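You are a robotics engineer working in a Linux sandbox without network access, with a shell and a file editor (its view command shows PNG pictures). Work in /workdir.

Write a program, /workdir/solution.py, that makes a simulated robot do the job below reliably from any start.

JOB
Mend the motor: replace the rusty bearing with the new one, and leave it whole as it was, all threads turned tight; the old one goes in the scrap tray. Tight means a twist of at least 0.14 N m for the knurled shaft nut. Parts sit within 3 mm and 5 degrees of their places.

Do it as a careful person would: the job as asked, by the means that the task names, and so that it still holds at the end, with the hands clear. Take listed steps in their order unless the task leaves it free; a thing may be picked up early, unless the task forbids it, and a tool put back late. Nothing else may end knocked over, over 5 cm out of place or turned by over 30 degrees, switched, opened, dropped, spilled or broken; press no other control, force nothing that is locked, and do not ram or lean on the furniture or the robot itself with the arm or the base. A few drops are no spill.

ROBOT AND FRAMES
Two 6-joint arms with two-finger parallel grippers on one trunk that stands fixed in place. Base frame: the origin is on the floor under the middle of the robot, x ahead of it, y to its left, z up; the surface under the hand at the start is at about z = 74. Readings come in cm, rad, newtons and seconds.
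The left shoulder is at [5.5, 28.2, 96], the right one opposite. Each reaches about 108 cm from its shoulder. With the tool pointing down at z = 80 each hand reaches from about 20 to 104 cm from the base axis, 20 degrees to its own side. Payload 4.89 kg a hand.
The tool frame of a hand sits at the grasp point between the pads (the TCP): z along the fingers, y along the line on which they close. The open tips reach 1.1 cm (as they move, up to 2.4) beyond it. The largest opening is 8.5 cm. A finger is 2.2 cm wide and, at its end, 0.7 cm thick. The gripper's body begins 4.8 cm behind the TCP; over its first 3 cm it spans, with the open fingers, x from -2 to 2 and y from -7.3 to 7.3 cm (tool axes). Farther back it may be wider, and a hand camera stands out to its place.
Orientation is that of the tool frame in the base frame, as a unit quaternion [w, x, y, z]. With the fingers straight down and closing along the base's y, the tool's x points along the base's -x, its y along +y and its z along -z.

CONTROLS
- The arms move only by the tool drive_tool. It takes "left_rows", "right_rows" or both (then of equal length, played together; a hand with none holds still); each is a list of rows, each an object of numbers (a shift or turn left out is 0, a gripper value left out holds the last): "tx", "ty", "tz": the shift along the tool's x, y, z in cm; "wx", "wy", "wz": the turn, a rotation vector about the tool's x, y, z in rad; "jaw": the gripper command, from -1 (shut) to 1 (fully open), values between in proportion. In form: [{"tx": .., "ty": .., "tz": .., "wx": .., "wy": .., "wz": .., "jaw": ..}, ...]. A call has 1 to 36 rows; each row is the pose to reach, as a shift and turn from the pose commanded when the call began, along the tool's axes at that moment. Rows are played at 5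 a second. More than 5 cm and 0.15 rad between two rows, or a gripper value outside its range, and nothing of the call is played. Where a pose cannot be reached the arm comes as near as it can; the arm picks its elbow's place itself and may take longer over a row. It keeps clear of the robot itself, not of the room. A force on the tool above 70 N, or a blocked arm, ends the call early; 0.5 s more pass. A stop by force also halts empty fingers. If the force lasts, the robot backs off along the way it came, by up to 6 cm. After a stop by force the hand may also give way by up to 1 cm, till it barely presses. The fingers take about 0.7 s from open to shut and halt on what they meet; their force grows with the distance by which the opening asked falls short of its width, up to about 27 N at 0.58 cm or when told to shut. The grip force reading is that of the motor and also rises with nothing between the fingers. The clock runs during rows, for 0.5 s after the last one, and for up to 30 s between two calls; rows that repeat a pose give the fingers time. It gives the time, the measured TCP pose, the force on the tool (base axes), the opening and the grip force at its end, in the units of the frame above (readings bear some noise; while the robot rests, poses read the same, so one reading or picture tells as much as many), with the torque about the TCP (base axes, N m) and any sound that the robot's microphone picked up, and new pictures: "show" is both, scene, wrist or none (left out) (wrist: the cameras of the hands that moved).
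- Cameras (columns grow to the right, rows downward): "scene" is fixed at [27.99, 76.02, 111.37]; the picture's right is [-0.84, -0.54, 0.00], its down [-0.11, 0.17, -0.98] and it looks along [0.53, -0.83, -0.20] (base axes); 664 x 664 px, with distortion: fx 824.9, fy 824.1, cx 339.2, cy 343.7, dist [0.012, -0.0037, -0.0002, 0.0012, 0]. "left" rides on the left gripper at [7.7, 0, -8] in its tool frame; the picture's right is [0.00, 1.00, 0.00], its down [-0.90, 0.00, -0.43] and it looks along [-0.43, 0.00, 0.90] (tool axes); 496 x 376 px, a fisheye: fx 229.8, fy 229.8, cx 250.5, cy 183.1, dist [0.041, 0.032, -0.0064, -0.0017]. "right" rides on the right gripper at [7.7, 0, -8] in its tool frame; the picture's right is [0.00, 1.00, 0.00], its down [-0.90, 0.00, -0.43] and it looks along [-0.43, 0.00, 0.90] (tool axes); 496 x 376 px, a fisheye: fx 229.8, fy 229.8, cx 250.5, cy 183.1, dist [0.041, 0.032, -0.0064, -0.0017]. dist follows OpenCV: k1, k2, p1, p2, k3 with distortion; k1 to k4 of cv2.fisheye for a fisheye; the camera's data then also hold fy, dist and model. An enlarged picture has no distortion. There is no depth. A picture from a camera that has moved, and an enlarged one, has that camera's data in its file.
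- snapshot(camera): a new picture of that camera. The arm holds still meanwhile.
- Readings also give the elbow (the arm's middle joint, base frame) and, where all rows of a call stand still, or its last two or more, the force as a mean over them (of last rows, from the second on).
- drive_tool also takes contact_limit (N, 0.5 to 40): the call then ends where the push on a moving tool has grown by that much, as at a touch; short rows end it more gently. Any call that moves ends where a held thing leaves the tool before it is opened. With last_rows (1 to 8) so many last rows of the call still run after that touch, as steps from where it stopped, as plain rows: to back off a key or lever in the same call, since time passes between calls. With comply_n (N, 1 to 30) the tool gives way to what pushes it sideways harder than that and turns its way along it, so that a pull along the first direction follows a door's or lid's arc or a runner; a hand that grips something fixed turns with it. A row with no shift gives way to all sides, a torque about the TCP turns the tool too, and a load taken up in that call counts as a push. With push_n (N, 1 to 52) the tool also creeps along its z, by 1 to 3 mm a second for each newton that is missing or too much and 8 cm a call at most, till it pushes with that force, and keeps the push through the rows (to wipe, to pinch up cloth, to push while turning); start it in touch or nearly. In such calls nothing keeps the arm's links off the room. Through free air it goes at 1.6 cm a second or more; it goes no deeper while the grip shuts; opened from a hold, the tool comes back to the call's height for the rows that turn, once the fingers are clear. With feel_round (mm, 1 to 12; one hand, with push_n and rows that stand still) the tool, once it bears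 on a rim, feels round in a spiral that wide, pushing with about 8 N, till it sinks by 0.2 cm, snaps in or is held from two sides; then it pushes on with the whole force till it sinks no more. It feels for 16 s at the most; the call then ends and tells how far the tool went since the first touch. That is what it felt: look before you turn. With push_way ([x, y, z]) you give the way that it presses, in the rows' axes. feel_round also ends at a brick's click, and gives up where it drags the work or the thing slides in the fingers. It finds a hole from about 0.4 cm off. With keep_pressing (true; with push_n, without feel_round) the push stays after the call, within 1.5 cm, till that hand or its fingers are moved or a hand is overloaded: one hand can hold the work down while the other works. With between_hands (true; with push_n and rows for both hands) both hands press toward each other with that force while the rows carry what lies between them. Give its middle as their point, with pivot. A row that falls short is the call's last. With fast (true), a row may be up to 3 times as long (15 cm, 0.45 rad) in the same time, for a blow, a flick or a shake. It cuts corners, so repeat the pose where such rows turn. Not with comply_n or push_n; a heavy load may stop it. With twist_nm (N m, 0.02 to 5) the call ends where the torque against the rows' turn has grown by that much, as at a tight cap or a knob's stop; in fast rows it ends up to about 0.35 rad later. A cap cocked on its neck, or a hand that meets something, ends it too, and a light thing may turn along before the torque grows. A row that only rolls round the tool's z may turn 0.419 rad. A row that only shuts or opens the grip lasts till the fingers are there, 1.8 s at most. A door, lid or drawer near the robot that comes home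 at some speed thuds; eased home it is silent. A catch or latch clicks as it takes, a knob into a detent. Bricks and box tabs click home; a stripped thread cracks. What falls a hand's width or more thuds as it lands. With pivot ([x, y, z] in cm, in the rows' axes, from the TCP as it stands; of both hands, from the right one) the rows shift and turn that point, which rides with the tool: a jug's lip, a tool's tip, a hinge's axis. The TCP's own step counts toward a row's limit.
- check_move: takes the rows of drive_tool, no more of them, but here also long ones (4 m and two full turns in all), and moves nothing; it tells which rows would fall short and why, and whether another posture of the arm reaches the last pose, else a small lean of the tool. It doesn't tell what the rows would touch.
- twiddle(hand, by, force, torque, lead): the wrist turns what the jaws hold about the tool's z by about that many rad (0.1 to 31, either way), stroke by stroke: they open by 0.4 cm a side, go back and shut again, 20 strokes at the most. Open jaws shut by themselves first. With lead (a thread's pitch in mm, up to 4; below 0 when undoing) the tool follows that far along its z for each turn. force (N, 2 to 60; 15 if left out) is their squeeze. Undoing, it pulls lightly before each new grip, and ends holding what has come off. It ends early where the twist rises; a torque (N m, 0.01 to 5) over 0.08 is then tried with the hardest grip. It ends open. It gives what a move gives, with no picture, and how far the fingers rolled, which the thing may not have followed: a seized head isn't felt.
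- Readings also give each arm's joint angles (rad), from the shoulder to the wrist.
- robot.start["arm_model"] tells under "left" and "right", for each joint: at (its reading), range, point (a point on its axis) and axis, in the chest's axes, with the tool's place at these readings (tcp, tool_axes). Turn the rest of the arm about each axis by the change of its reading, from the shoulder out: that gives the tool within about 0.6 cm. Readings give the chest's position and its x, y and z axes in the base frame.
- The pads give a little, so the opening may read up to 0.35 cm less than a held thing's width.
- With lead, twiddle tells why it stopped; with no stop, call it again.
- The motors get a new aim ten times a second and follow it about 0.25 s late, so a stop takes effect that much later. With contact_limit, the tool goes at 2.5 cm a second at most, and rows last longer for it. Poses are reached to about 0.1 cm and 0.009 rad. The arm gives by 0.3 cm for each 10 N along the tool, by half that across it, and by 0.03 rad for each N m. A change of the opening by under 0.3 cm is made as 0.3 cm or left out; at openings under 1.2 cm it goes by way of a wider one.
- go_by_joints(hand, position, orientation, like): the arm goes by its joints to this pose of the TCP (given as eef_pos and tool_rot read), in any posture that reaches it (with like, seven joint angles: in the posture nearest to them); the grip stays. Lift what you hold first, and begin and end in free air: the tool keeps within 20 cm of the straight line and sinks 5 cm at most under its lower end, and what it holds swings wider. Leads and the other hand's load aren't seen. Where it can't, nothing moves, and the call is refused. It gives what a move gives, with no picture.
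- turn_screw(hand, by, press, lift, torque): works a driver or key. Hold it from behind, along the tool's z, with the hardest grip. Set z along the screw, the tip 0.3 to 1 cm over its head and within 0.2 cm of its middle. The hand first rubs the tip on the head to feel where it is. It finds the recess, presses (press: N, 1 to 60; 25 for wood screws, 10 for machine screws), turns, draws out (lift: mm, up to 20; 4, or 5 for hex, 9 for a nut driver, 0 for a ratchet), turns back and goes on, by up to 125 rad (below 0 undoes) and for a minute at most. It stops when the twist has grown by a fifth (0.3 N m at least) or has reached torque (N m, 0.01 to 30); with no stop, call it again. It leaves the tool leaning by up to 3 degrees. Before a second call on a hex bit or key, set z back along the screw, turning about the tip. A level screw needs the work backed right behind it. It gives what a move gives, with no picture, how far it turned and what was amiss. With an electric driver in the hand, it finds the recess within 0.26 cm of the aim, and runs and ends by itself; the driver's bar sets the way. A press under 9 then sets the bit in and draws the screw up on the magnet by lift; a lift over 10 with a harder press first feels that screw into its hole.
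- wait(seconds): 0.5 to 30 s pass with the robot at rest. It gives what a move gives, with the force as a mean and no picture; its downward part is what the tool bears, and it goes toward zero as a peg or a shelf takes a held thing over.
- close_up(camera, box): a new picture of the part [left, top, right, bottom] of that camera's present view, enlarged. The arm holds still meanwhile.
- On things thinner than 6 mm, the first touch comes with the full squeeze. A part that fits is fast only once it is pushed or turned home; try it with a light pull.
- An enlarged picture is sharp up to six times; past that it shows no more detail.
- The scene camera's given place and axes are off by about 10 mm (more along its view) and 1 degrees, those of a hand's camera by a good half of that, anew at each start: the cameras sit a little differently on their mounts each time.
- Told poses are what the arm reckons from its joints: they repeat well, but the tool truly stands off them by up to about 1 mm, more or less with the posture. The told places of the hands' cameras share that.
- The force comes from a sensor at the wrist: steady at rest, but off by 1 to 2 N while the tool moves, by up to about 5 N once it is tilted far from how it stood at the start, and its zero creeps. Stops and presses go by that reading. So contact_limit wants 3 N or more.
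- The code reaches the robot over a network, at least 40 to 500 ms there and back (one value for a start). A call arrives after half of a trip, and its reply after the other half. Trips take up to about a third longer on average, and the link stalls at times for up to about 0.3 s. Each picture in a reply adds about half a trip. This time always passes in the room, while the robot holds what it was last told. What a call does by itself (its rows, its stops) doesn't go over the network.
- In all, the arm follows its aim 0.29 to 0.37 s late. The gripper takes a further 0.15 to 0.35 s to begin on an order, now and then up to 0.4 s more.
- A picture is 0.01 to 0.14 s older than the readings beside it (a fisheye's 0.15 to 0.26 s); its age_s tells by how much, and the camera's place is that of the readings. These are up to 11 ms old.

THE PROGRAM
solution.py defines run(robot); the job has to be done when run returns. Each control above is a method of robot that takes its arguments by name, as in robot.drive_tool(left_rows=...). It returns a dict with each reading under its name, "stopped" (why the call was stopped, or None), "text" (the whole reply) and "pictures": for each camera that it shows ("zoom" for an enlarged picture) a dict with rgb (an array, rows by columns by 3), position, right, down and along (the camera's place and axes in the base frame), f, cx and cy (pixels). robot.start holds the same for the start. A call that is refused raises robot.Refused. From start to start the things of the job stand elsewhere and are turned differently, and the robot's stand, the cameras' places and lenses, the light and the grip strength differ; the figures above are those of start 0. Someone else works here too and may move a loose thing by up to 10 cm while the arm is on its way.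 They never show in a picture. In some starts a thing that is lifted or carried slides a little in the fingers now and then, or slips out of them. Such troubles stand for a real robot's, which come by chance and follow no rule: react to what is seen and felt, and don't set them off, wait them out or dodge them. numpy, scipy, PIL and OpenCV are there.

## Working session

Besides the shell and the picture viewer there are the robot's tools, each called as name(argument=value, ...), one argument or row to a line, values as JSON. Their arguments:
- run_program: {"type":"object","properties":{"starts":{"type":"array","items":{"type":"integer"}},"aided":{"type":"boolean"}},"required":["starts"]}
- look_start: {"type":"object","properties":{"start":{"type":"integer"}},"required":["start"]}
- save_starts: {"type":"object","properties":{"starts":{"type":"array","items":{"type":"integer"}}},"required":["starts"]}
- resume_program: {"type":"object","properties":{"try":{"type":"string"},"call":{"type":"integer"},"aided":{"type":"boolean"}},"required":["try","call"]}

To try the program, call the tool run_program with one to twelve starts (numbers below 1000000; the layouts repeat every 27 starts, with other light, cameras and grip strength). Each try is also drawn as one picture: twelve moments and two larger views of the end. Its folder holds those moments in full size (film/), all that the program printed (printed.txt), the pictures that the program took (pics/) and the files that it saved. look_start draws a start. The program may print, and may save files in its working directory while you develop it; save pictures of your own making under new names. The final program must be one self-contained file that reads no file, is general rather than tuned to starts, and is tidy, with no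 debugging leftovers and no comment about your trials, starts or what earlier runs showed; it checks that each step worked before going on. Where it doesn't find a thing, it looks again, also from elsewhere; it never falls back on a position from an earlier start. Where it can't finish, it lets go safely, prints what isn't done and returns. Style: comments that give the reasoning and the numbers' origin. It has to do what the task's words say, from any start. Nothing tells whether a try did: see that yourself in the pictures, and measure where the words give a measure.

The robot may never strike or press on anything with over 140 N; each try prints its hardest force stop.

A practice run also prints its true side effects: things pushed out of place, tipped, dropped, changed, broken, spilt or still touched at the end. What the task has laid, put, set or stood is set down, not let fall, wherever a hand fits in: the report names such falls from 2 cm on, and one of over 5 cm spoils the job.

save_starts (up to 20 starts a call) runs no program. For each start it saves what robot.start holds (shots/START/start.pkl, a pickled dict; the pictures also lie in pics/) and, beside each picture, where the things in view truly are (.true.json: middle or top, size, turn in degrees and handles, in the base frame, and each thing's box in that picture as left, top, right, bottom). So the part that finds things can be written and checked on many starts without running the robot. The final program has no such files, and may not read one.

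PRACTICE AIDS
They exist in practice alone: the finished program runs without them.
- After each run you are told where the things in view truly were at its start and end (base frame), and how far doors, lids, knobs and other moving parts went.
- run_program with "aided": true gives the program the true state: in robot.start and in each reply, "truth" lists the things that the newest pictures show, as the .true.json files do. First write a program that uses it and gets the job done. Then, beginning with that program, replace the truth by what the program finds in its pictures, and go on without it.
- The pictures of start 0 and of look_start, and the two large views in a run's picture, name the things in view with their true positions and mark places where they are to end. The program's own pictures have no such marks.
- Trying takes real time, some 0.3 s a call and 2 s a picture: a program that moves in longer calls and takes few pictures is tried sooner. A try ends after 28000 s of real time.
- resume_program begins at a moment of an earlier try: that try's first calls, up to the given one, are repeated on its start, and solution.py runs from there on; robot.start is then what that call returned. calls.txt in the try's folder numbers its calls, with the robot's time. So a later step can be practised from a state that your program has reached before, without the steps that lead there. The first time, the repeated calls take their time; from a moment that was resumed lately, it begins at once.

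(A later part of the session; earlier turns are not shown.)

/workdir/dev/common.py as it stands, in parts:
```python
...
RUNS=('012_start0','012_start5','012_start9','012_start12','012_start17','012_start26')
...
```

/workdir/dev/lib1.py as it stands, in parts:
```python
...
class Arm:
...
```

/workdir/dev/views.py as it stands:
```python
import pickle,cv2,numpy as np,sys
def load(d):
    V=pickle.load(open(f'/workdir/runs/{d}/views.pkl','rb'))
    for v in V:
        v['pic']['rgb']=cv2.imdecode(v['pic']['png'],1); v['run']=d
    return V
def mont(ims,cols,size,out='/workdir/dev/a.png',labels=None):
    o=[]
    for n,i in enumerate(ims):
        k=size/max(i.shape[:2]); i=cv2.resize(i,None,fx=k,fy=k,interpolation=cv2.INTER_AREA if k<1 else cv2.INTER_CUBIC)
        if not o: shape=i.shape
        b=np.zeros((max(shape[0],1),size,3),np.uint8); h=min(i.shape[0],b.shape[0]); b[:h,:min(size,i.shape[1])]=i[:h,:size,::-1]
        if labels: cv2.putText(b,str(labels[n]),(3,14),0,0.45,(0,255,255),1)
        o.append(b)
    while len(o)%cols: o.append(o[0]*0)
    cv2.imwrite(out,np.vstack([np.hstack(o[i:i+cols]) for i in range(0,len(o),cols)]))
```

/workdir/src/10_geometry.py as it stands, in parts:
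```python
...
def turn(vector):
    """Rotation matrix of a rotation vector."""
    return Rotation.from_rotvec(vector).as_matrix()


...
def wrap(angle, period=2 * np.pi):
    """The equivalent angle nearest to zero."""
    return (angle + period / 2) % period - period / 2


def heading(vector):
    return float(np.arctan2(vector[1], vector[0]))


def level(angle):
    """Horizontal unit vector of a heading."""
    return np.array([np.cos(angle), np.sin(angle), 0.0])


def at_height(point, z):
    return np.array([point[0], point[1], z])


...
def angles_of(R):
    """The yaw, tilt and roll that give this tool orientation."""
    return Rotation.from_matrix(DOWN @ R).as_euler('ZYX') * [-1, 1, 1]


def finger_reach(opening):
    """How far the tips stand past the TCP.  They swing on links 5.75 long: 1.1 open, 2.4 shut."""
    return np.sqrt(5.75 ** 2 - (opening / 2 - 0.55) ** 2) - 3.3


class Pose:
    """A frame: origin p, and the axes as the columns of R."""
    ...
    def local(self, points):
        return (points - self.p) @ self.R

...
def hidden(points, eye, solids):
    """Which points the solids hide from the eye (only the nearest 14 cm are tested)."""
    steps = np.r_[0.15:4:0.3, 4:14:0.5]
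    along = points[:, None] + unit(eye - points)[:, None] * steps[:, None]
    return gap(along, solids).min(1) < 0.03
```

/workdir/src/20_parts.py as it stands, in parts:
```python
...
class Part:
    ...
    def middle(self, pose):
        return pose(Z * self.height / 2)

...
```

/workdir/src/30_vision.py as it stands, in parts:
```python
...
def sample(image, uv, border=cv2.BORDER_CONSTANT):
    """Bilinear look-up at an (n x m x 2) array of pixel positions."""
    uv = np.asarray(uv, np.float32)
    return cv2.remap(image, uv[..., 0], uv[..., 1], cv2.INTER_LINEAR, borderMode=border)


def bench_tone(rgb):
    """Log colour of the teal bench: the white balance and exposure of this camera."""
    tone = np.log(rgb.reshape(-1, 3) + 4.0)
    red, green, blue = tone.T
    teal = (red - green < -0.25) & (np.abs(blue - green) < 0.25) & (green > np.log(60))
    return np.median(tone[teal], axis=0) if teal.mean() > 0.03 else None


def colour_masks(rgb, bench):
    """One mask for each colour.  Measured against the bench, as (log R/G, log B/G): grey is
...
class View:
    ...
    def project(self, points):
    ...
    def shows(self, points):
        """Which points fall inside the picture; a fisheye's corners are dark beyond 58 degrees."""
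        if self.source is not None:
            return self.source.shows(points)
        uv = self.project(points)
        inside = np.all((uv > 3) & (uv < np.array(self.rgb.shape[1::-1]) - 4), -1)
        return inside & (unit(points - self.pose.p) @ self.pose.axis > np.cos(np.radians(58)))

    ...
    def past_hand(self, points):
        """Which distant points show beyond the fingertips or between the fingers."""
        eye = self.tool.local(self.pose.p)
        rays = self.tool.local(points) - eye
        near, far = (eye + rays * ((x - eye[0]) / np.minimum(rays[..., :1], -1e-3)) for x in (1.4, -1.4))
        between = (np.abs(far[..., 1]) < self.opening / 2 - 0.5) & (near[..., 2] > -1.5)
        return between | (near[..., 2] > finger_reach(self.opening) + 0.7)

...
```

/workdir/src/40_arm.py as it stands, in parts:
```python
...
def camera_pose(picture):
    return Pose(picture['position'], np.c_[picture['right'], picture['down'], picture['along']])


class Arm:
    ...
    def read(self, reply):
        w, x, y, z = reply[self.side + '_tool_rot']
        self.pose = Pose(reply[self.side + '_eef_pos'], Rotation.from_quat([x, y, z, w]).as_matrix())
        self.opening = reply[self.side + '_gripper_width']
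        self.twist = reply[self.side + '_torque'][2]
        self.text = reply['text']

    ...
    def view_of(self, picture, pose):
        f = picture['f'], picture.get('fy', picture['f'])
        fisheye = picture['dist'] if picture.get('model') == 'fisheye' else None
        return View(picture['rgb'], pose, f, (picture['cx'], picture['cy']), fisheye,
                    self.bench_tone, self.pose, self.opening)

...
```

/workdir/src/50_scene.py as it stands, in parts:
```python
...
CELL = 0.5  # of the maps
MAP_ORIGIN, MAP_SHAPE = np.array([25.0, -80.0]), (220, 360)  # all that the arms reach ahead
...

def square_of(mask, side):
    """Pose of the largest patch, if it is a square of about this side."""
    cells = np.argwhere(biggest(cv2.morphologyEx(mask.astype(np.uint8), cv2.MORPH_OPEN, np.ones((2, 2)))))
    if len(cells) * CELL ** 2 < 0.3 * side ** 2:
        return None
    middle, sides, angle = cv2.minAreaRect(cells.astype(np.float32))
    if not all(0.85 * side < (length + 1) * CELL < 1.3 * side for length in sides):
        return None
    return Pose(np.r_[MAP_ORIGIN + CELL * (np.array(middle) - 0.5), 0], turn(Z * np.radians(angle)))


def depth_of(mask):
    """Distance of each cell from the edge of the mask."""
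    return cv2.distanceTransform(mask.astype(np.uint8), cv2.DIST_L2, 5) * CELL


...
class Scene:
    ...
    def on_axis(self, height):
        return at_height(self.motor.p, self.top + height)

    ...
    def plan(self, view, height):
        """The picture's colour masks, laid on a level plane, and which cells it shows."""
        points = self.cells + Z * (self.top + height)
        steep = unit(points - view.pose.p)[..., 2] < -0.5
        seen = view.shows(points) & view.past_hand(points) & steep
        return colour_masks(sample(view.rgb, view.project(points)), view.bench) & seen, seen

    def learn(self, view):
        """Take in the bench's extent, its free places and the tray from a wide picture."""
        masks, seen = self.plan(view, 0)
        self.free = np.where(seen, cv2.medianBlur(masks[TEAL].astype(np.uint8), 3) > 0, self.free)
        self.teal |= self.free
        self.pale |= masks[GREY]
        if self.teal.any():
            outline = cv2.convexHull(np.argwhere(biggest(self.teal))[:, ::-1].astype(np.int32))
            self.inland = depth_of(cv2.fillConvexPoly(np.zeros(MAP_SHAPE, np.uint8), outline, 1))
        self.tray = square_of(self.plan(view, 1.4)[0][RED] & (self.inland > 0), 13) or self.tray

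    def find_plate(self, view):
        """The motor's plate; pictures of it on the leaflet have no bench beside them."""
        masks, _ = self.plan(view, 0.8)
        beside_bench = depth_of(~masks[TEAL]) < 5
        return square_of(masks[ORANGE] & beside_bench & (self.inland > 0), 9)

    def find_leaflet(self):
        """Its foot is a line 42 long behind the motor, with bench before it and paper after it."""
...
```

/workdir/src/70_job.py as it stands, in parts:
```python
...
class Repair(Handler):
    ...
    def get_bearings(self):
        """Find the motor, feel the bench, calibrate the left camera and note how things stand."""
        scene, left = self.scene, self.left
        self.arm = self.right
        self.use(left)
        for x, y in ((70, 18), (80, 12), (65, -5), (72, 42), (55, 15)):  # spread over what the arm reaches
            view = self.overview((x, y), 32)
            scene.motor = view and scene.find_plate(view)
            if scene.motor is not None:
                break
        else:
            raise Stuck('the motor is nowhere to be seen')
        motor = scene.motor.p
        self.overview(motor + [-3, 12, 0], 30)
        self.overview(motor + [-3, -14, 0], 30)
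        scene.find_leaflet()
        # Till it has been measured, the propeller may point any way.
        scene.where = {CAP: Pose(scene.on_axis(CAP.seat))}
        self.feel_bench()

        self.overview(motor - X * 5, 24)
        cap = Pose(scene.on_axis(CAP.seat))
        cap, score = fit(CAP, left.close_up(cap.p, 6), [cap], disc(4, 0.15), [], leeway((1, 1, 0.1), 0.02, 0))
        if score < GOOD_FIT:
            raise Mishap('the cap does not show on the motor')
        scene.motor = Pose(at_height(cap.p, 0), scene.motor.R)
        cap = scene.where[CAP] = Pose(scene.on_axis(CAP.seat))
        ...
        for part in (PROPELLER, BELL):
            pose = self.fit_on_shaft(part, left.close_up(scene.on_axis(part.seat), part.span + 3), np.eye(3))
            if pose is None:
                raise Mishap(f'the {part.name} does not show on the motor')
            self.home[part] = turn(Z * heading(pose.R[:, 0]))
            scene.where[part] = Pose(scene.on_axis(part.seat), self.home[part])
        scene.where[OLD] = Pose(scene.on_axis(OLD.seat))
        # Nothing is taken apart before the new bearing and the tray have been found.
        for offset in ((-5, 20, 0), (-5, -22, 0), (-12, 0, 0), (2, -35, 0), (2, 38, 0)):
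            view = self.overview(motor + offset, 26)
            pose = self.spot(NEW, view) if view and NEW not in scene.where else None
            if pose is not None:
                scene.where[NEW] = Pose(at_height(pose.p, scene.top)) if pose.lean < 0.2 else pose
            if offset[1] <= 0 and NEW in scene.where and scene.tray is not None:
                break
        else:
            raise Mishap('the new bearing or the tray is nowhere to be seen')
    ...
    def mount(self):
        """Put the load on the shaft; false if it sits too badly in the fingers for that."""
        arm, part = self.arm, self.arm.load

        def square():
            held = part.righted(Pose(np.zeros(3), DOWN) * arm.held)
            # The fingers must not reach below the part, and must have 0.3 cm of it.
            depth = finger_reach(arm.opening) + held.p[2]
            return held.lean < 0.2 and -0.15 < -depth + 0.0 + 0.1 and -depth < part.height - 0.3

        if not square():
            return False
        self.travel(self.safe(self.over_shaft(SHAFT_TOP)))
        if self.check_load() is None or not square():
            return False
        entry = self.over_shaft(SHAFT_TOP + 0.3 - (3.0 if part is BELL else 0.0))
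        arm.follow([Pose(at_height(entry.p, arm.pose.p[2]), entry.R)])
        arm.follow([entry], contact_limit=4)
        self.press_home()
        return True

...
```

```bash
cd /workdir; sed -n 125,185p src/60_handling.py; cat solution.py | head -80; ls shots/0 shots/0/pics; cat shots/0/pics/*scene.true.json | head -c 3000
```

```text
        """A close-up from over the part, with the yaw near to the wish and well away from 'avoid'."""
        arm, scene, middle, options = self.arm, self.scene, part.middle(pose), []
        blockers, back = scene.things(part), 0 if pose.lean < 0.25 else 2.5
        for yaw in np.r_[wish, YAWS[::2]]:
            for rise in (0, 5):
                over = middle + Z * (part.height / 2 + (9 if part is PROPELLER else 6) + rise) - level(yaw) * back
                tool = self.safe(Pose(over, attitude(yaw)))
                if arm.reaches(tool) and (avoid is None or abs(wrap(yaw - avoid)) > 0.9):
                    eye = arm.camera(tool).p
                    covered = hidden(part.outline(pose, eye, 16)[0], eye, blockers).mean()
                    options.append((covered + 0.15 * abs(yaw - wish) + 0.015 * tool.p[2], tool))
        if not options:
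            raise Mishap(f'the {arm.side} hand cannot get over the {part.name}')
        self.travel(min(options, key=lambda option: option[0])[1])
        arm.grip(max(arm.asked, 2 * part.radius + 1.4))
        return arm.close_up(middle, part.span + part.height / 2 + 2)

    def fit_on_shaft(self, part, view, R):
        """The part, if the view shows it threaded on the shaft at any height."""
        scene = self.scene
        guesses = [Pose(scene.on_axis(part.seat), R @ spin) for spin in spins(part)]
        rises = np.arange(-0.2, SHAFT_TOP + 0.4 - part.seat, 0.07)[:, None] * Z
        pose, score = fit(part, view, guesses, rises, scene.things(part), leeway((0.02, 0.02, 0.3), 0.01, 0.1), 3)
        return pose if score > GOOD_FIT else None

    def fit_lying(self, part, view, point, radius, known=None):
        """The part, in whatever way it lies, if the view shows it near this point."""
        scene, ray, best = self.scene, unit(view.pose.p - point), (None, GOOD_FIT)
        blockers, shifts = scene.things(part), disc(radius, 0.14 * np.sqrt(part.span))

        def resting(R, height):
            return part.placed(point + ray * (scene.top + height + part.sag(R) - point[2]) / ray[2], R)

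        # First as it was, then any way on the ground, then caught higher up on another thing.
        rounds = [[resting(R, 0.3) for R in attitudes(part)]]
        if known is not None:
            rounds.insert(0, [part.placed(point, known @ spin) for spin in spins(part)])
        for height in (2.5, 5, 7.5, 10):
            if gap(part.middle(resting(np.eye(3), height)), blockers) < part.span + 0.5:
                rounds.append([resting(R, height) for R in attitudes(part)])
        for guesses in rounds:
            pose, score = fit(part, view, guesses, shifts, blockers, leeway(0.4, 0.2, 0.2), 8)
            if score > best[1] and part.middle(pose)[2] - part.sag(pose.R) > scene.top - 0.7:
                best = part.righted(pose), score
            if best[1] > GOOD_FIT + 0.12:
                break
        return best[0]

    def inspect(self, part, pose):
        """Measure a part from close by; None if it is not where it was thought to be."""
        scene = self.scene
        if scene.on_shaft(part, pose):
            self.use(self.left)
            R = turn(Z * heading(pose.R[:, 0]))
            return self.fit_on_shaft(part, self.look_at(part, pose, self.yaw_for(part, pose)), R)
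        arm = self.arm_for(part.middle(pose))
        if arm is None:
            return None
        self.use(arm)
        if not arm.calibrated:
            self.overview(pose.p, 16)
import numpy as np, cv2, pickle
from scipy.spatial.transform import Rotation as Rot
DOWN = np.array([[-1.,0,0],[0,1,0],[0,0,-1]])
Z=np.array([0,0,1.])
def quatR(q): return Rot.from_quat([q[1],q[2],q[3],q[0]]).as_matrix()
def Rz(a): return Rot.from_rotvec([0,0,a]).as_matrix()
def Y(a): return Rz(a)@DOWN
def J(width): return float(np.clip(width/8.5*2-1,-1,1))
def tip(w): return 1.1+np.sqrt(5.75**2-(3.7-(8.5-w)/2)**2)-4.4
def project(pic, P):
    P=np.atleast_2d(P)-pic['position']
    c=np.c_[P@pic['right'],P@pic['down'],P@pic['along']]
    if pic.get('model')=='fisheye':
        r=np.hypot(c[:,0],c[:,1]); th=np.arctan2(r,c[:,2]); k=pic['dist']
        td=th*(1+k[0]*th**2+k[1]*th**4+k[2]*th**6+k[3]*th**8)
        xy=c[:,:2]*(td/np.maximum(r,1e-9))[:,None]
    else: xy=c[:,:2]/c[:,2:]
    return xy*[pic['f'],pic.get('fy',pic['f'])]+[pic['cx'],pic['cy']]
SAVED=[]
class Arm:
    def __init__(s, robot, hand):
        s.robot, s.hand = robot, hand
        s.take(robot.start); s.cp, s.cR = s.p.copy(), s.R.copy()
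        pic=robot.start['pictures'][hand]; s.pic0=dict(pic)
        s.cam_p=s.R.T@(pic['position']-s.p); s.cam_R=s.R.T@np.c_[pic['right'],pic['down'],pic['along']]
    def take(s, r):
        s.r = r; h = s.hand
        s.p = np.array(r[h+'_eef_pos'], float); s.R = quatR(r[h+'_tool_rot'])
        s.f = np.array(r[h+'_ft_force']); s.t = np.array(r[h+'_torque']); s.w = r[h+'_gripper_width']
        return r
    def log(s, tag=''):
        r=s.r
        rv=Rot.from_matrix(s.R@s.cR.T).as_rotvec()
        print(f"[{r['clock']:.1f}] {s.hand[0]} {tag} p={s.p.round(2)} e={(s.p-s.cp).round(2)} er={rv.round(3)} f={s.f} tz={s.t[2]} w={s.w} gf={r[s.hand+'_gripper_force']} {str(r['stopped'] or '')[:150]}")
        extra=[l for l in r['text'].split('\n') if not l.startswith(('clock','left_','right_','chest','pictures','left joints','right joints','stopped in'))]
        if extra: print('     ', ' | '.join(extra)[:700])
    def go(s, p=None, R=None, jaw=None, step=4.0, turn=0.14, hold=0, tag='go', **kw):
        p = s.cp if p is None else np.array(p, float); R = s.cR if R is None else R
        d = s.cR.T @ (p - s.cp); w = Rot.from_matrix(s.cR.T @ R).as_rotvec()
        n = int(min(36-hold,max(1, np.ceil(np.linalg.norm(d)/step), np.ceil(np.linalg.norm(w)/turn))))
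        rows=[]
        for i in list(range(1,n+1))+[n]*hold:
            row=dict(zip(['tx','ty','tz','wx','wy','wz'], map(float, np.r_[d, w]*i/n)))
            if jaw is not None: row['jaw']=float(jaw)
            rows.append(row)
        r=s.take(s.robot.drive_tool(**{s.hand+'_rows': rows}, **kw))
        if r['stopped'] or 'push_n' in kw:
            if "row's line" in str(r['stopped']):
                u=p-s.cp; k=np.clip((s.p-s.cp)@u/max(u@u,1e-9),0,1); s.cp=s.cp+k*u; s.cR=s.cR@Rot.from_rotvec(k*w).as_matrix()
            else: s.cp,s.cR=s.p.copy(),s.R.copy()
        else: s.cp,s.cR=p.copy(),R.copy()
        s.log(tag); return r
    def grip(s, width, tag='grip'):
        r=s.take(s.robot.drive_tool(**{s.hand+'_rows': [{'jaw':J(width)}]})); s.log(tag); return r
    def roll(s,a,step,**kw):
        n=int(np.ceil(abs(a)/step)); r=s.take(s.robot.drive_tool(**{s.hand+'_rows':[{'wz':a*(i+1)/n} for i in range(n)]},**kw))
        if r['stopped']: s.cp,s.cR=s.p.copy(),s.R.copy()
        else: s.cR=s.cR@Rz(a)
        s.log('roll'); return r
    def save(s,tag,r,pic):
        d={k:v for k,v in pic.items() if k!='rgb'}; d['png']=cv2.imencode('.png',pic['rgb'])[1]
        SAVED.append(dict(tag=tag,hand=s.hand,pic=d,p=s.p,R=s.R,w=s.w,truth=r.get('truth'),cam_p=s.cam_p,cam_R=s.cam_R))
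    def snap(s,tag):
        r=s.robot.snapshot(camera=s.hand); s.save(tag,r,r['pictures'][s.hand]); return r
    def zoom(s,tag,P,size):
        pic=dict(s.pic0); pic['position']=s.p+s.R@s.cam_p; pic['right'],pic['down'],pic['along']=(s.R@s.cam_R).T
        u,v=project(pic,P)[0]; half=max(42,size/np.linalg.norm(P-pic['position'])*235)
        u=np.clip(u,half,496-half); v=np.clip(v,half,376-half)
        r=s.robot.close_up(camera=s.hand, box=[int(u-half),int(v-half),int(u+half),int(v+half)])
        s.save(tag,r,r['pictures']['zoom']); return r
import time
NAMES=dict(cap='spinner cap',nut='knurled shaft nut',prop='long propeller',bell='motor bell',old='rusty bearing',new='new bearing',tray='scrap tray')
GZ=dict(cap=2.55,nut=2.8,prop=2.6,bell=3.3,old=2.55,new=2.55)
SEAT=dict(cap=84.5,nut=83.0,prop=81.8,bell=78.2,old=80.2,new=80.2)
W=dict(cap=2.2,nut=3.0,prop=2.6,bell=5.5,old=2.8,new=2.8)
def run(robot):
    t0=time.time()
    try: job(robot)
    finally:
        pickle.dump(SAVED,open('views.pkl','wb')); print('real',time.time()-t0)
shots/0:
pics
start.pkl

shots/0/pics:
000_left.json
000_left.png
000_left.true.json
000_right.json
000_right.png
000_right.true.json
000_scene.json
000_scene.png
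000_scene.true.json
{"time_s": 0.0, "things": [{"name": "new bearing", "centre": [73.2, 7.2, 74.5], "size": [2.8, 2.8, 1.0], "yaw": -152.0, "tilt": 0, "foot_top_z": [74.0, 75.0], "box": [310, 532, 337, 552]}, {"name": "motor bell", "centre": [75.5, 17.5, 80.0], "size": [5.5, 5.5, 3.6], "yaw": -90.0, "tilt": 0, "foot_top_z": [78.2, 81.8], "box": [215, 491, 274, 548]}, {"name": "long propeller", "centre": [75.5, 17.5, 82.4], "size": [20.0, 2.6, 1.2], "yaw": -90.0, "tilt": 0, "foot_top_z": [81.8, 83.0], "box": [167, 465, 308, 530]}, {"name": "knurled shaft nut", "centre": [75.5, 17.5, 83.7], "size": [3.0, 3.0, 1.4], "yaw": -90.0, "tilt": 0, "foot_top_z": [83.0, 84.4], "box": [229, 470, 261, 491]}, {"name": "spinner cap", "centre": [75.5, 17.5, 85.6], "size": [2.2, 2.2, 2.3], "yaw": -90.0, "tilt": 0, "foot_top_z": [84.5, 86.8], "box": [233, 448, 257, 478]}, {"name": "mend scrap", "top": [75.5, -12.5, 74.4], "size": [12.4, 12.4], "yaw": -90.0}, {"name": "round cell", "centre": [59.5, -36.5, 78.1], "size": [2.1, 2.1, 7.0], "yaw": 90.0, "tilt": 0, "foot_top_z": [74.6, 81.6], "box": [572, 409, 591, 451]}, {"name": "round cell", "centre": [64.5, -36.5, 78.1], "size": [2.1, 2.1, 7.0], "yaw": 90.0, "tilt": 0, "foot_top_z": [74.6, 81.6], "box": [537, 404, 556, 444]}, {"name": "scrap tray", "centre": [75.5, -12.5, 75.4], "size": [13.0, 13.0, 2.8], "yaw": -90.0, "tilt": 0, "foot_top_z": [74.0, 76.8], "box": [327, 445, 463, 513]}, {"name": "round cell", "centre": [59.5, -41.5, 78.1], "size": [2.1, 2.1, 7.0], "yaw": 90.0, "tilt": 180, "foot_top_z": [74.6, 81.6], "box": [585, 402, 601, 443]}, {"name": "motor leaflet", "centre": [90.4, 17.4, 88.2], "size": [42.0, 15.5, 28.3], "yaw": -90.0, "tilt": 0, "foot_top_z": [74.0, 102.3], "box": [-7, 257, 309, 649]}, {"name": "round cell", "centre":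 [64.5, -41.5, 78.1], "size": [2.1, 2.1, 7.0], "yaw": 90.0, "tilt": 0, "foot_top_z": [74.6, 81.6], "box": [552, 397, 567, 436]}, {"name": "round cell", "centre": [59.5, -46.5, 78.1], "size": [2.1, 2.1, 7.0], "yaw": 90.0, "tilt": 180, "foot_top_z": [74.6, 81.6], "box": [595, 395, 611, 434]}, {"name": "cell holder", "centre": [62.0, -44.0, 75.1], "size": [19.4, 9.4, 2.2], "yaw": -90.0, "tilt": 0, "foot_top_z": [74.0, 76.2], "box": [524, 423, 628, 471]}, {"name": "round cell", "centre": [64.5, -46.5, 78.1], "size": [2.1, 2.1, 7.0], "yaw": 90.0, "tilt": 180, "foot_top_z": [74.6, 81.6], "box": [563, 390, 577, 429]}]}
```

View /workdir/start0/pics/000_scene.png

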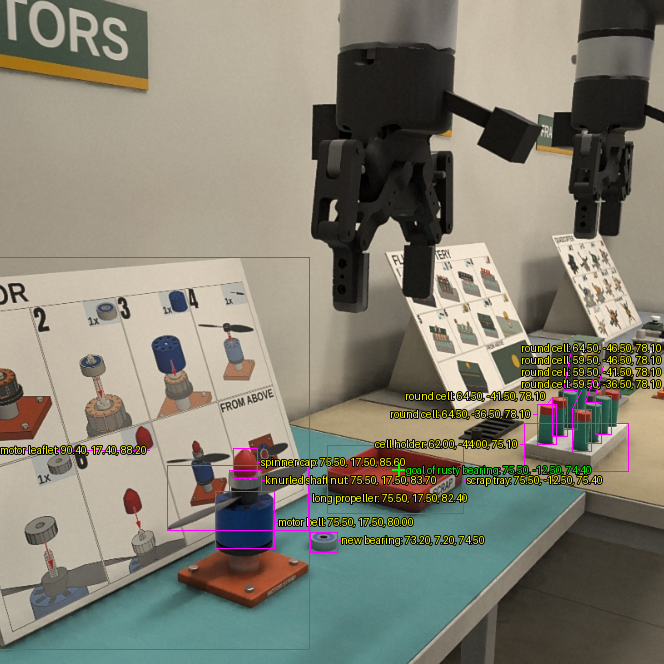

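View /workdir/start0/pics/000_left.png

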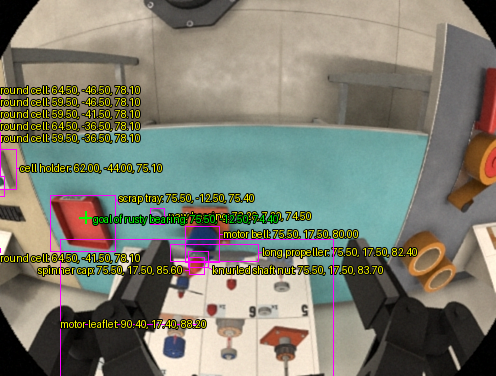

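```bash
cd /workdir/dev; cat > t_hand.py <<'E'
from common import *
V=load(RUNS[2]); ims=[];lab=[]
print([(v['tag'],v['w']) for v in V if v['pic'].get('model')=='fisheye'])
seen=set()
for v in V:
    if v['pic'].get('model')!='fisheye': continue
    k=round(v['w'])
    if k in seen: continue
    seen.add(k); ims.append(v['pic']['rgb']); lab.append(f"{v['tag']} {v['w']}")
mont(ims[:6],3,496,labels=lab)
E
python t_hand.py
```

```text
[('over', 8.52), ('over', 8.52), ('wide_new', 4.76), ('wide_bell', 7.51), ('wide_prop', 4.64), ('wide_nut', 4.97), ('wide_cap', 4.2)]
```

View /workdir/dev/a.png

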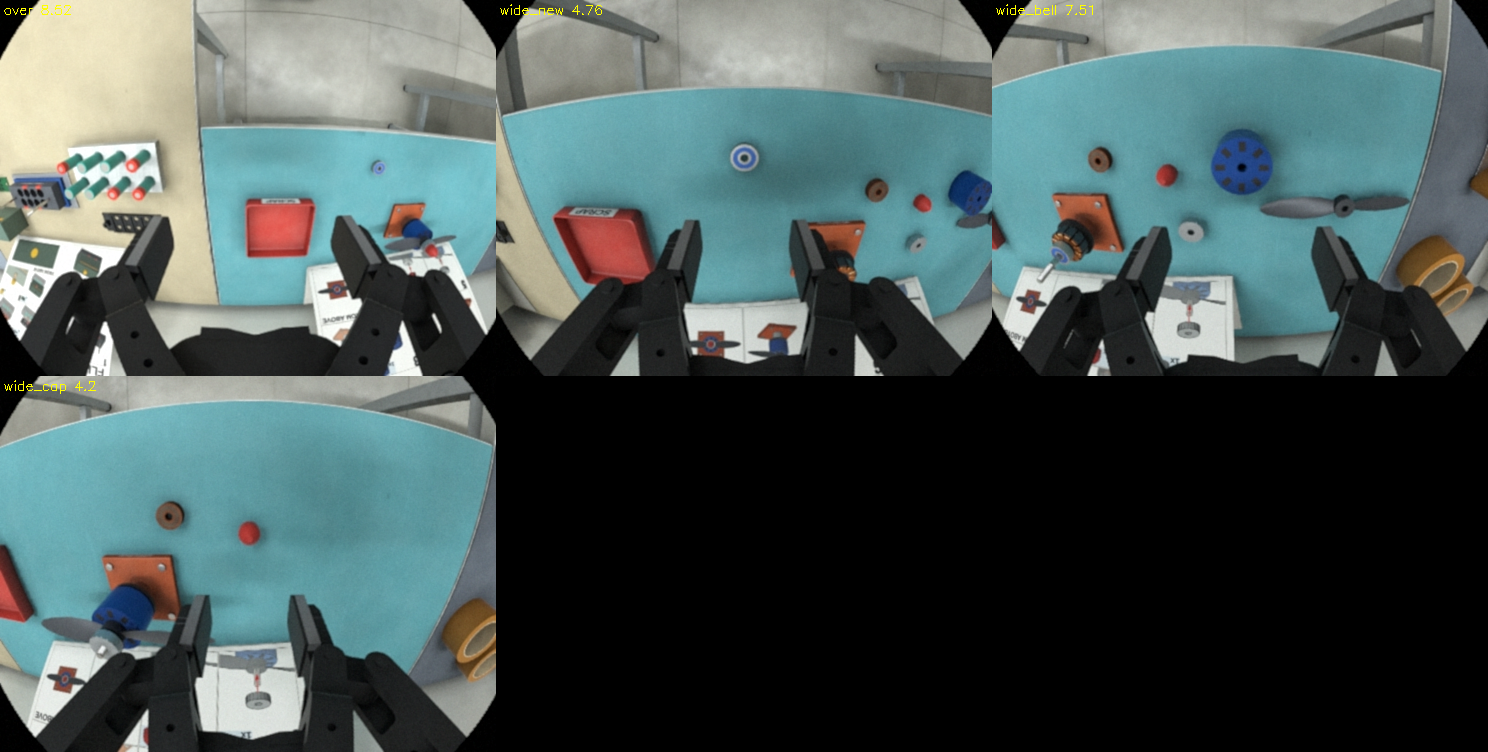

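```bash
cd /workdir; python - <<'E'
import re
p='src/50_scene.py'; s=open(p).read()
a=s.index('def square_of'); b=s.index('def depth_of')
s=s[:a]+'''def square_of(colour, teal, side):
    """Pose of a square of this colour with bench round it, or None; parts of it may be hidden."""
    u, v = CELL * (np.indices((49, 49)) - 24)
    evidence, best, found = colour.astype(np.float32) - teal, 0.0, None
    for angle in np.arange(-9, 9) * np.pi / 36:
        off = np.maximum(np.abs(u * np.cos(angle) + v * np.sin(angle)), np.abs(v * np.cos(angle) - u * np.sin(angle)))
        inside, rim = off < side / 2, (off >= side / 2) & (off < side / 2 + 2)
        share = cv2.filter2D(evidence, -1, inside / inside.sum())
        border = -cv2.filter2D(evidence, -1, rim / rim.sum())
        score = np.where((share > 0.25) & (border > 0.3), share + border, 0)
        if score.max() > best:
            best, index = score.max(), np.unravel_index(score.argmax(), MAP_SHAPE)
            found = Pose(np.r_[MAP_ORIGIN + CELL * np.array(index), 0], turn(Z * angle))
    return found


'''+s[b:]
s=s.replace('''        seen = view.shows(points) & view.past_hand(points) & steep
        return colour_masks(sample(view.rgb, view.project(points)), view.bench) & seen, seen
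''','''        rgb = sample(view.rgb, view.project(points))
        lit = rgb.max(-1) > 0.65 * np.exp(view.bench[1])  # the hand has at most half of the bench's brightness
        seen = view.shows(points) & steep & (lit | view.past_hand(points))
        return colour_masks(rgb, view.bench) & seen, seen
''')
s=s.replace('''        self.tray = square_of(self.plan(view, 1.4)[0][RED] & (self.inland > 0), 13) or self.tray
''','''        masks, _ = self.plan(view, 1.4)
        self.tray = square_of(masks[RED], masks[TEAL], 13) or self.tray
''')
s=s.replace('''        beside_bench = depth_of(~masks[TEAL]) < 5
        return square_of(masks[ORANGE] & beside_bench & (self.inland > 0), 9)
''','''        return square_of(masks[ORANGE], masks[TEAL], 9)
''')
open(p,'w').write(s)
E
cd dev; cat > t_scene2.py <<'E'
from common import *
import json
class R0: pass
ims=[]
for st in range(0,40):
    r=R0(); r.start=pickle.load(open(f'../shots/{st}/start.pkl','rb'))
    T={}
    for c in('left','right','scene'):
        for t in json.load(open(f'../shots/{st}/pics/000_{c}.true.json'))['things']: T[t['name']]=t
    sc=Scene(); out=f'{st:2d} '
    for side in('left','right'):
        a=Arm(r,side); a.bench_tone=bench_tone(a.lens['rgb'])
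        if a.bench_tone is None: out+='notone '; continue
        v=a.view_of(a.lens,camera_pose(a.lens)); t0=time.time(); sc.tray=None; sc.learn(v); m=sc.find_plate(v); dt=time.time()-t0
        e=lambda P,n: 'None' if P is None else (str(np.round(P.p[:2]-T[n]['centre'][:2],1))+f" {np.degrees(wrap(heading(P.R[:,0])-np.radians(T[n]['yaw']),np.pi/2)):.0f}" if n in T else '?')
        out+=f"{side[0]} m {e(m,'motor bell'):16} t {e(sc.tray,'scrap tray'):16}"
        sc.motor=sc.motor or m
    if sc.motor:
        sc.find_leaflet(); L=T.get('motor leaflet')
        if sc.leaflet and L:
            ya=np.radians(L['yaw']+90); foot=np.array(L['centre'])-level(ya)*7.75
            out+=f" L {np.round(Pose(at_height(foot,0),turn(Z*ya)).local(sc.leaflet.p)[:2],1)} {np.degrees(heading(sc.leaflet.R[:,0])-ya):.0f}"
    print(out,round(dt,2))
E
python t_scene2.py
```

```text
 0 l m [0. 0.] -5       t [1. 2.] -45     r m [-1.  -1.5] 0    t [ 1.  -0.5] -5   L [0.4 0.9] -1 0.34
 1 l m [-1.   0.5] 0    t [0.  1.5] 5     r m [-1.5  0. ] 0    t [0. 0.] -5       0.31
 2 l m [-0.5 -0.5] -5   t [-1.8 -1.5] -1  r m [-1.5 -1.5] 0    t [-0.8  0. ] -1   0.33
 3 l m [-1.5  1. ] 0    t ?               r m None             t ?                0.28
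 4 l m [-1.5  0.5] 0    t [ 3.3 -1.6] -24 r m [0. 1.] 0        t [1.3 0.9] 1      0.28
 5 l m [-1.   0.5] -5   t ?               r m [-3.5 -1. ] 0    t ?                0.3
 6 l m [-0.5  0. ] -5   t [ 0.6 -1. ] 7   r m [-0.5  0. ] -5   t [0.6 0. ] 7      0.34
 7 l m [-3.  0.] 0      t [-2.  -0.8] 3   r m [-2.  -0.5] -10  t [-0.5  0.2] 3    0.34
 8 l m [-1.  0.] 0      t [0. 1.] 5       r m [-2.  0.] 0      t [-0.5 -0.5] 5    0.31
 9 l m [-0.5  0. ] 5    t ?               r m None             t ?                0.38
10 l m [-1.5  0.5] 0    t [0. 0.] 5       r m [-1.5  0.5] 0    t [0.  0.5] -5     0.31
11 l m [-1.   0.5] -5   t ?               r m [-3. -1.] 5      t ?                0.33
12 l m [-2.5  0. ] 0    t ?               r m [-0.5  0.5] 0    t ?                0.32
13 l m [-1.  0.] 0      t None            r m None             t ?                0.33
14 l m [-1.   0.5] -5   t [-0.3  0.6] 2   r m [0.  0.5] -5     t [ 1.7 -2.4] -43  0.34
15 l m None             t ?               r m [-2.  0.] 0      t ?                0.31
16 l m [-1.  0.] 0      t [0.  1.5] 5     r m [-1.  3.] 0      t [-1.   0.5] 5    0.34
17 l m [0. 0.] 0        t [1. 1.] 5       r m [0. 1.] -5       t [2.5 1. ] 5      L [ 1.3 -0. ] -0 0.3
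18 l m [-0.5 -1. ] 0    t ?               r m [-2.  -0.5] 0    t ?                0.33
19 l m [-0.5  0. ] -5   t [ 0.5 -1. ] 5   r m [0.5 1. ] -5     t [5.  0.5] -45    0.31
20 l m [-1.5  1. ] 0    t ?               r m None             t ?                0.3
21 l m [-1.  -0.5] 0    t [-2.2 -0.7] -9  r m None             t [-1.2  0.3] 6    L [-0.  -0.2] -1 0.32
22 l m [-1.  1.] 0      t None            r m None             t [ 2.4 -0.6] 2    0.27
23 l m [-2.5  0. ] 0    t [-1.3  0. ] -8  r m [-2.  0.] 0      t [-0.3  0.5] -8   0.26
24 l m [-1.   0.5] 0    t [ 0.5 -0.2] -1  r m [-1.5 -0.5] 0    t [-0.5  0.3] -1   0.27
25 l m [ 0.  -0.5] -5   t [1.5 0. ] -45   r m [-0.5  1.5] 25   t [6.5 0. ] -45    0.32
26 l m [-1.5 -1. ] -5   t [-0.5  0.5] 5   r m [-0.5  1. ] -5   t [0.5 3.5] -45    L [ 0.3 -0.2] 1 0.3
27 l m [-2.  0.] 0      t [-1.5  0.5] 5   r m [-2.  -1.5] 0    t [-0.5 -0.5] -5   L [-1.2 -1.1] -1 0.31
28 l m [-0.5  0.5] 0    t [1.  2.5] 5     r m [-0.5  0.5] 5    t [1.5 0. ] 5      0.27
29 l m [-0.5  0. ] -5   t ?               r m [-1.5 -1. ] 0    t ?                L [-0.7 -1. ] 0 0.35
30 l m [ 0.  -0.5] -5   t ?               r m [-1.   0.5] 0    t ?                0.29
31 l m [0.5 0.5] -5     t [ 4.3 -2.6] -4  r m [-1. -1.] -5     t [ 0.3 -0.1] 1    0.27
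32 l m [-0.5  0. ] -5   t ?               r m [-1.   0.5] 0    t ?                0.27
33 l m [-0.5 -0.5] 0    t [ 1.1 -2. ] 7   r m [-0.5  0. ] -5   t [0.1 0. ] 7      L [ 0.5 -0.5] 0 0.31
34 l m [ 0. -1.] -5     t [ 5.5 -5.8] -32 r m [-1.5 -1. ] 0    t [ 0.  -0.3] -2   0.29
35 l m [-1.  -0.5] 0    t ?               r m [-0.5 -1. ] 5    t ?                0.28
36 l m None             t ?               r m None             t ?                0.28
37 l m [-0.5  0. ] 0    t ?               r m [-0.5  0.5] 0    t ?                L [0.4 0.3] -0 0.28
38 l m [-1.5  0.5] 0    t [-0.5  2.5] 5   r m [-1.  0.] 0      t [1.  0.5] 5      L [-0.9  0.7] 0 0.28
39 l m [-1.   0.5] 0    t [0. 2.] 5       r m [-1.  -0.5] 0    t [-0.5 -0.5] -5   0.31
```

```bash
cd /workdir; python - <<'E'
p='src/50_scene.py'; s=open(p).read()
s=s.replace('''def square_of(colour, teal, side):
    """Pose of a square of this colour with bench round it, or None; parts of it may be hidden."""''','''def square_of(colour, teal, side, least):
    """Pose of a square with bench round it and at least this share of the colour in it, or None."""''')
s=s.replace('(share > 0.25) &','(share > least) &')
s=s.replace('square_of(masks[RED], masks[TEAL], 13)','square_of(masks[RED], masks[TEAL], 13, 0.75)')
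s=s.replace('square_of(masks[ORANGE], masks[TEAL], 9)','square_of(masks[ORANGE], masks[TEAL], 9, 0.25)')
s=s.replace('''"""The motor's plate; pictures of it on the leaflet have no bench beside them."""''','''"""The motor's plate, half hidden by the motor; those printed on the leaflet have no bench round them."""''')
open(p,'w').write(s)
p='src/70_job.py'; s=open(p).read()
a=s.index("            # The fingers must not reach below the part"); b=s.index("        if not square():")
s=s[:a]+'''            # The hand must not come down on what is under the part, and must have 0.3 cm of it.
            deepest, shallowest = part.hold - 0.35, finger_reach(arm.opening) + part.height - 0.3
            return held.lean < 0.2 and deepest < -held.p[2] < shallowest

'''+s[b:]
s=s.replace('''        # Till it has been measured, the propeller may point any way.
        scene.where = {CAP: Pose(scene.on_axis(CAP.seat))}
''','''        scene.where = {CAP: Pose(scene.on_axis(CAP.seat))}
''')
s=s.replace("(-12, 0, 0), (2, -35, 0), (2, 38, 0))","(-12, 0, 0), (0, -32, 0), (0, 32, 0))")
s=s.replace("(72, 42), (55, 15))","(65, 35), (55, 15))")
open(p,'w').write(s)
E
cat > src/00_head.py <<'E'
"""Replace the rusty bearing of a motor with the new one.

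The cap, nut, propeller and bell come off the shaft and are set down on the bench, the rusty
bearing goes into the scrap tray, and everything goes back on over the new bearing.  Parts are
found by fitting their edges to pictures of the hand cameras, and seated by feel.  Each step
begins and ends with a look, so a part that has slipped or been moved is simply found again.
"""
E
cat > dev/hook.py <<'E'


# ---- dev hook ----
import sys as _sys, time as _time, traceback as _tb, pickle as _pk
np.set_printoptions(precision=2, suppress=True, linewidth=200)
_LOG = open('log.txt', 'w')
_S = dict(n=0, truth={}, clock=0, views=[])
_NAMES = {'shaft nut': 'knurled shaft nut', 'propeller': 'long propeller'}
def _log(*a):
    print(*a, file=_LOG, flush=True)
_print = print
def print(*a, **k):
    _print(*a, **k)
    if 'file' not in k: _log('>>>>', *a)
def _stack():
    names = [f.name for f in _tb.extract_stack() if f.name not in ('call', '_stack', 'run', '_run', 'persist', 'drive', 'follow', 'wrapped', '<module>')]
    return '/'.join(names[-3:])
class _Proxy:
    def __init__(s, robot):
        s._r = robot; s.start = robot.start; s.Refused = robot.Refused
        for t in robot.start.get('truth') or []: _S['truth'][t['name']] = t
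    def __getattr__(s, name):
        def call(**kw):
            r = getattr(s._r, name)(**kw)
            _S['n'] += 1; _S['clock'] = r['clock']
            side = 'right' if 'right_rows' in kw or kw.get('camera') == 'right' else 'left'
            if r.get('truth') and r.get('pictures'):
                _S['truth'] = {t['name']: t for t in r['truth']}
            w, x, y, z = r[side + '_tool_rot']
            ang = angles_of(Rotation.from_quat([x, y, z, w]).as_matrix())
            o = {k: v for k, v in kw.items() if not k.endswith('rows') and k not in ('push_way', 'camera', 'box')}
            heard = r['text'].partition('heard')[2].split('\n')[0][:40]
            extra = ('REACH ' if 'out of reach' in r['text'] else '') + (str(r['stopped'])[:70] if r['stopped'] else '') + (' HEARD' + heard if heard else '')
            _log(f"{_S['n']} [{r['clock']:.0f}] {side[0]} {_stack()} {'' if name == 'drive_tool' else name} n{len(kw.get(side + '_rows', []))} {o or ''} p{np.array(r[side + '_eef_pos'])} a{ang} f{np.round(r[side + '_ft_force'])} t{r[side + '_torque'][2]} w{r[side + '_gripper_width']} g{r[side + '_gripper_force']} {extra}")
            return r
        return call
def _cmp(part, pose):
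    t = _S['truth'].get(_NAMES.get(part.name, part.name))
    if pose is None: return f"None true {t and t['centre']} tilt {t and t['tilt']}"
    out = f"mid {part.middle(pose)} lean {np.degrees(pose.lean):.0f} yaw {np.degrees(heading(pose.R[:, 0])):.1f}"
    if t: out += f" ERR {part.middle(pose) - t['centre']} ttilt {t['tilt']} tyaw {t['yaw']}"
    return out
def _wrap(cls, name, after):
    f = getattr(cls, name)
    def wrapped(self, *a, **k):
        t0 = _time.process_time(); r = f(self, *a, **k)
        _log(f'   # {name} {_time.process_time() - t0:.1f}s', after(self, r, *a)); return r
    setattr(cls, name, wrapped)
_fit = fit
def fit(part, view, *a, **k):
    pose, score = _fit(part, view, *a, **k)
    _log(f'      fit {part.name} n{len(a[0])} q{score:.2f}', '' if pose is None else f'{part.middle(pose)} lean {np.degrees(pose.lean):.0f}')
    return pose, score
_wrap(Handler, 'inspect', lambda s, r, part, pose: part.name + ' ' + _cmp(part, r))
_wrap(Handler, 'calibrate', lambda s, r, part, pose: f'{_cmp(part, r)} fix {s.arm.fix.p} {Rotation.from_matrix(s.arm.fix.R).as_rotvec() * 57.3}')
_wrap(Handler, 'check_load', lambda s, r: f'{r is not None} held {s.arm.held.p} ' + _cmp(s.arm.load, s.arm.pose * s.arm.held))
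_wrap(Handler, 'plan_rest', lambda s, r, *a: r and f'{r.p} {angles_of(r.R)}')
_wrap(Handler, 'plan_grasp', lambda s, r, *a: f'{r[0].p} {angles_of(r[0].R)} {r[1:]}')
_wrap(Scene, 'learn', lambda s, r, v: f"tray {s.tray and (s.tray.p, round(np.degrees(heading(s.tray.R[:, 0]))))} true {[(t['centre'], t['yaw']) for t in _S['truth'].values() if t['name'] == 'scrap tray']}")
_wrap(Scene, 'find_leaflet', lambda s, r: f"{s.leaflet and (s.leaflet.p, round(np.degrees(heading(s.leaflet.R[:, 0]))))} true {[(t['centre'], t['yaw']) for t in _S['truth'].values() if t['name'] == 'motor leaflet']}")
_wrap(Scene, 'find_plate', lambda s, r, v: r and r.p)
_wrap(Scene, 'suspects', lambda s, r, *a: np.round(r, 1).tolist())
_wrap(Repair, 'feel_bench', lambda s, r: s.scene.top)
_view_of = Arm.view_of
def _vo(self, picture, pose):
    v = _view_of(self, picture, pose)
    if picture is not self.lens:
        _S['views'].append(dict(n=_S['n'], png=cv2.imencode('.jpg', v.rgb, [cv2.IMWRITE_JPEG_QUALITY, 96])[1], p=pose.p, R=pose.R, f=v.f, c=v.centre, fish=v.fisheye, bench=v.bench, tp=v.tool.p, tR=v.tool.R, w=v.opening, truth=dict(_S['truth'])))
    return v
Arm.view_of = _vo
#EXTRA
_run = run
def run(robot):
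    t0 = _time.time()
    try:
        _run(_Proxy(robot))
    except Exception:
        _log(_tb.format_exc()); _print(_tb.format_exc()[-900:])
    finally:
        _pk.dump(_S['views'], open('views.pkl', 'wb'))
        _print('calls', _S['n'], 'clock', _S['clock'], 'real', round(_time.time() - t0))
E
cat > build.sh <<'E'
#!/bin/bash
# usage: build.sh [dev [extra.py]]
cd /workdir
cat src/[0-7]*.py > solution.py
if [ "$1" = dev ]; then
  if [ -n "$2" ]; then sed "/^#EXTRA/r $2" dev/hook.py >> solution.py; else cat dev/hook.py >> solution.py; fi
fi
python -c "import ast;ast.parse(open('solution.py').read())" && wc -l solution.py
E
chmod +x build.sh; cp solution.py dev/collect.py; ./build.sh dev; python -m pyflakes solution.py 2>&1 | head; cd dev; python t_scene2.py | cut -c1-110 | head -30
```

```text
1756 solution.py
python3.13: No module named pyflakes
 0 l m [0. 0.] -5       t None            r m [-1.  -1.5] 0    t [ 1.  -0.5] -5   L [0.4 0.9] -1 0.31
 1 l m [-1.   0.5] 0    t [0.  1.5] 5     r m [-1.5  0. ] 0    t [0. 0.] -5       0.29
 2 l m [-0.5 -0.5] -5   t None            r m [-1.5 -1.5] 0    t None             0.29
 3 l m [-1.5  1. ] 0    t ?               r m None             t ?                0.31
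 4 l m [-1.5  0.5] 0    t None            r m [0. 1.] 0        t [1.3 0.9] 1      0.35
 5 l m [-1.   0.5] -5   t None            r m [-3.5 -1. ] 0    t ?                0.29
 6 l m [-0.5  0. ] -5   t [ 0.6 -1. ] 7   r m [-0.5  0. ] -5   t [0.6 0. ] 7      0.32
 7 l m [-3.  0.] 0      t [-2.  -0.8] 3   r m [-2.  -0.5] -10  t [-0.5  0.2] 3    0.3
 8 l m [-1.  0.] 0      t [0. 1.] 5       r m [-2.  0.] 0      t [-0.5 -0.5] 5    0.31
 9 l m [-0.5  0. ] 5    t ?               r m None             t ?                0.29
10 l m [-1.5  0.5] 0    t [0. 0.] 5       r m [-1.5  0.5] 0    t [0.  0.5] -5     0.34
11 l m [-1.   0.5] -5   t ?               r m [-3. -1.] 5      t ?                0.32
12 l m [-2.5  0. ] 0    t ?               r m [-0.5  0.5] 0    t ?                0.32
13 l m [-1.  0.] 0      t None            r m None             t None             0.34
14 l m [-1.   0.5] -5   t [-0.3  0.6] 2   r m [0.  0.5] -5     t None             0.31
15 l m None             t None            r m [-2.  0.] 0      t ?                0.31
16 l m [-1.  0.] 0      t [0.  1.5] 5     r m [-1.  3.] 0      t [-1.   0.5] 5    0.35
17 l m [0. 0.] 0        t [1. 1.] 5       r m [0. 1.] -5       t [2.5 1. ] 5      L [ 1.3 -0. ] -0 0.37
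18 l m [-0.5 -1. ] 0    t ?               r m [-2.  -0.5] 0    t ?                0.31
19 l m [-0.5  0. ] -5   t [ 0.5 -1. ] 5   r m [0.5 1. ] -5     t None             0.31
20 l m [-1.5  1. ] 0    t None            r m None             t ?                0.32
21 l m [-1.  -0.5] 0    t [-2.2 -0.7] -9  r m None             t [-1.2  0.3] 6    L [-0.  -0.2] -1 0.33
22 l m [-1.  1.] 0      t None            r m None             t [ 2.4 -0.6] 2    0.34
23 l m [-2.5  0. ] 0    t [-1.3  0. ] -8  r m [-2.  0.] 0      t [-0.3  0.5] -8   0.36
24 l m [-1.   0.5] 0    t [ 0.5 -0.2] -1  r m [-1.5 -0.5] 0    t [-0.5  0.3] -1   0.31
25 l m [ 0.  -0.5] -5   t None            r m [-0.5  1.5] 25   t None             0.38
26 l m [-1.5 -1. ] -5   t [-0.5  0.5] 5   r m [-0.5  1. ] -5   t None             L [ 0.3 -0.2] 1 0.32
27 l m [-2.  0.] 0      t [-1.5  0.5] 5   r m [-2.  -1.5] 0    t [-0.5 -0.5] -5   L [-1.2 -1.1] -1 0.35
28 l m [-0.5  0.5] 0    t [1.  2.5] 5     r m [-0.5  0.5] 5    t [1.5 0. ] 5      0.32
29 l m [-0.5  0. ] -5   t None            r m [-1.5 -1. ] 0    t ?                L [-0.7 -1. ] 0 0.32
```

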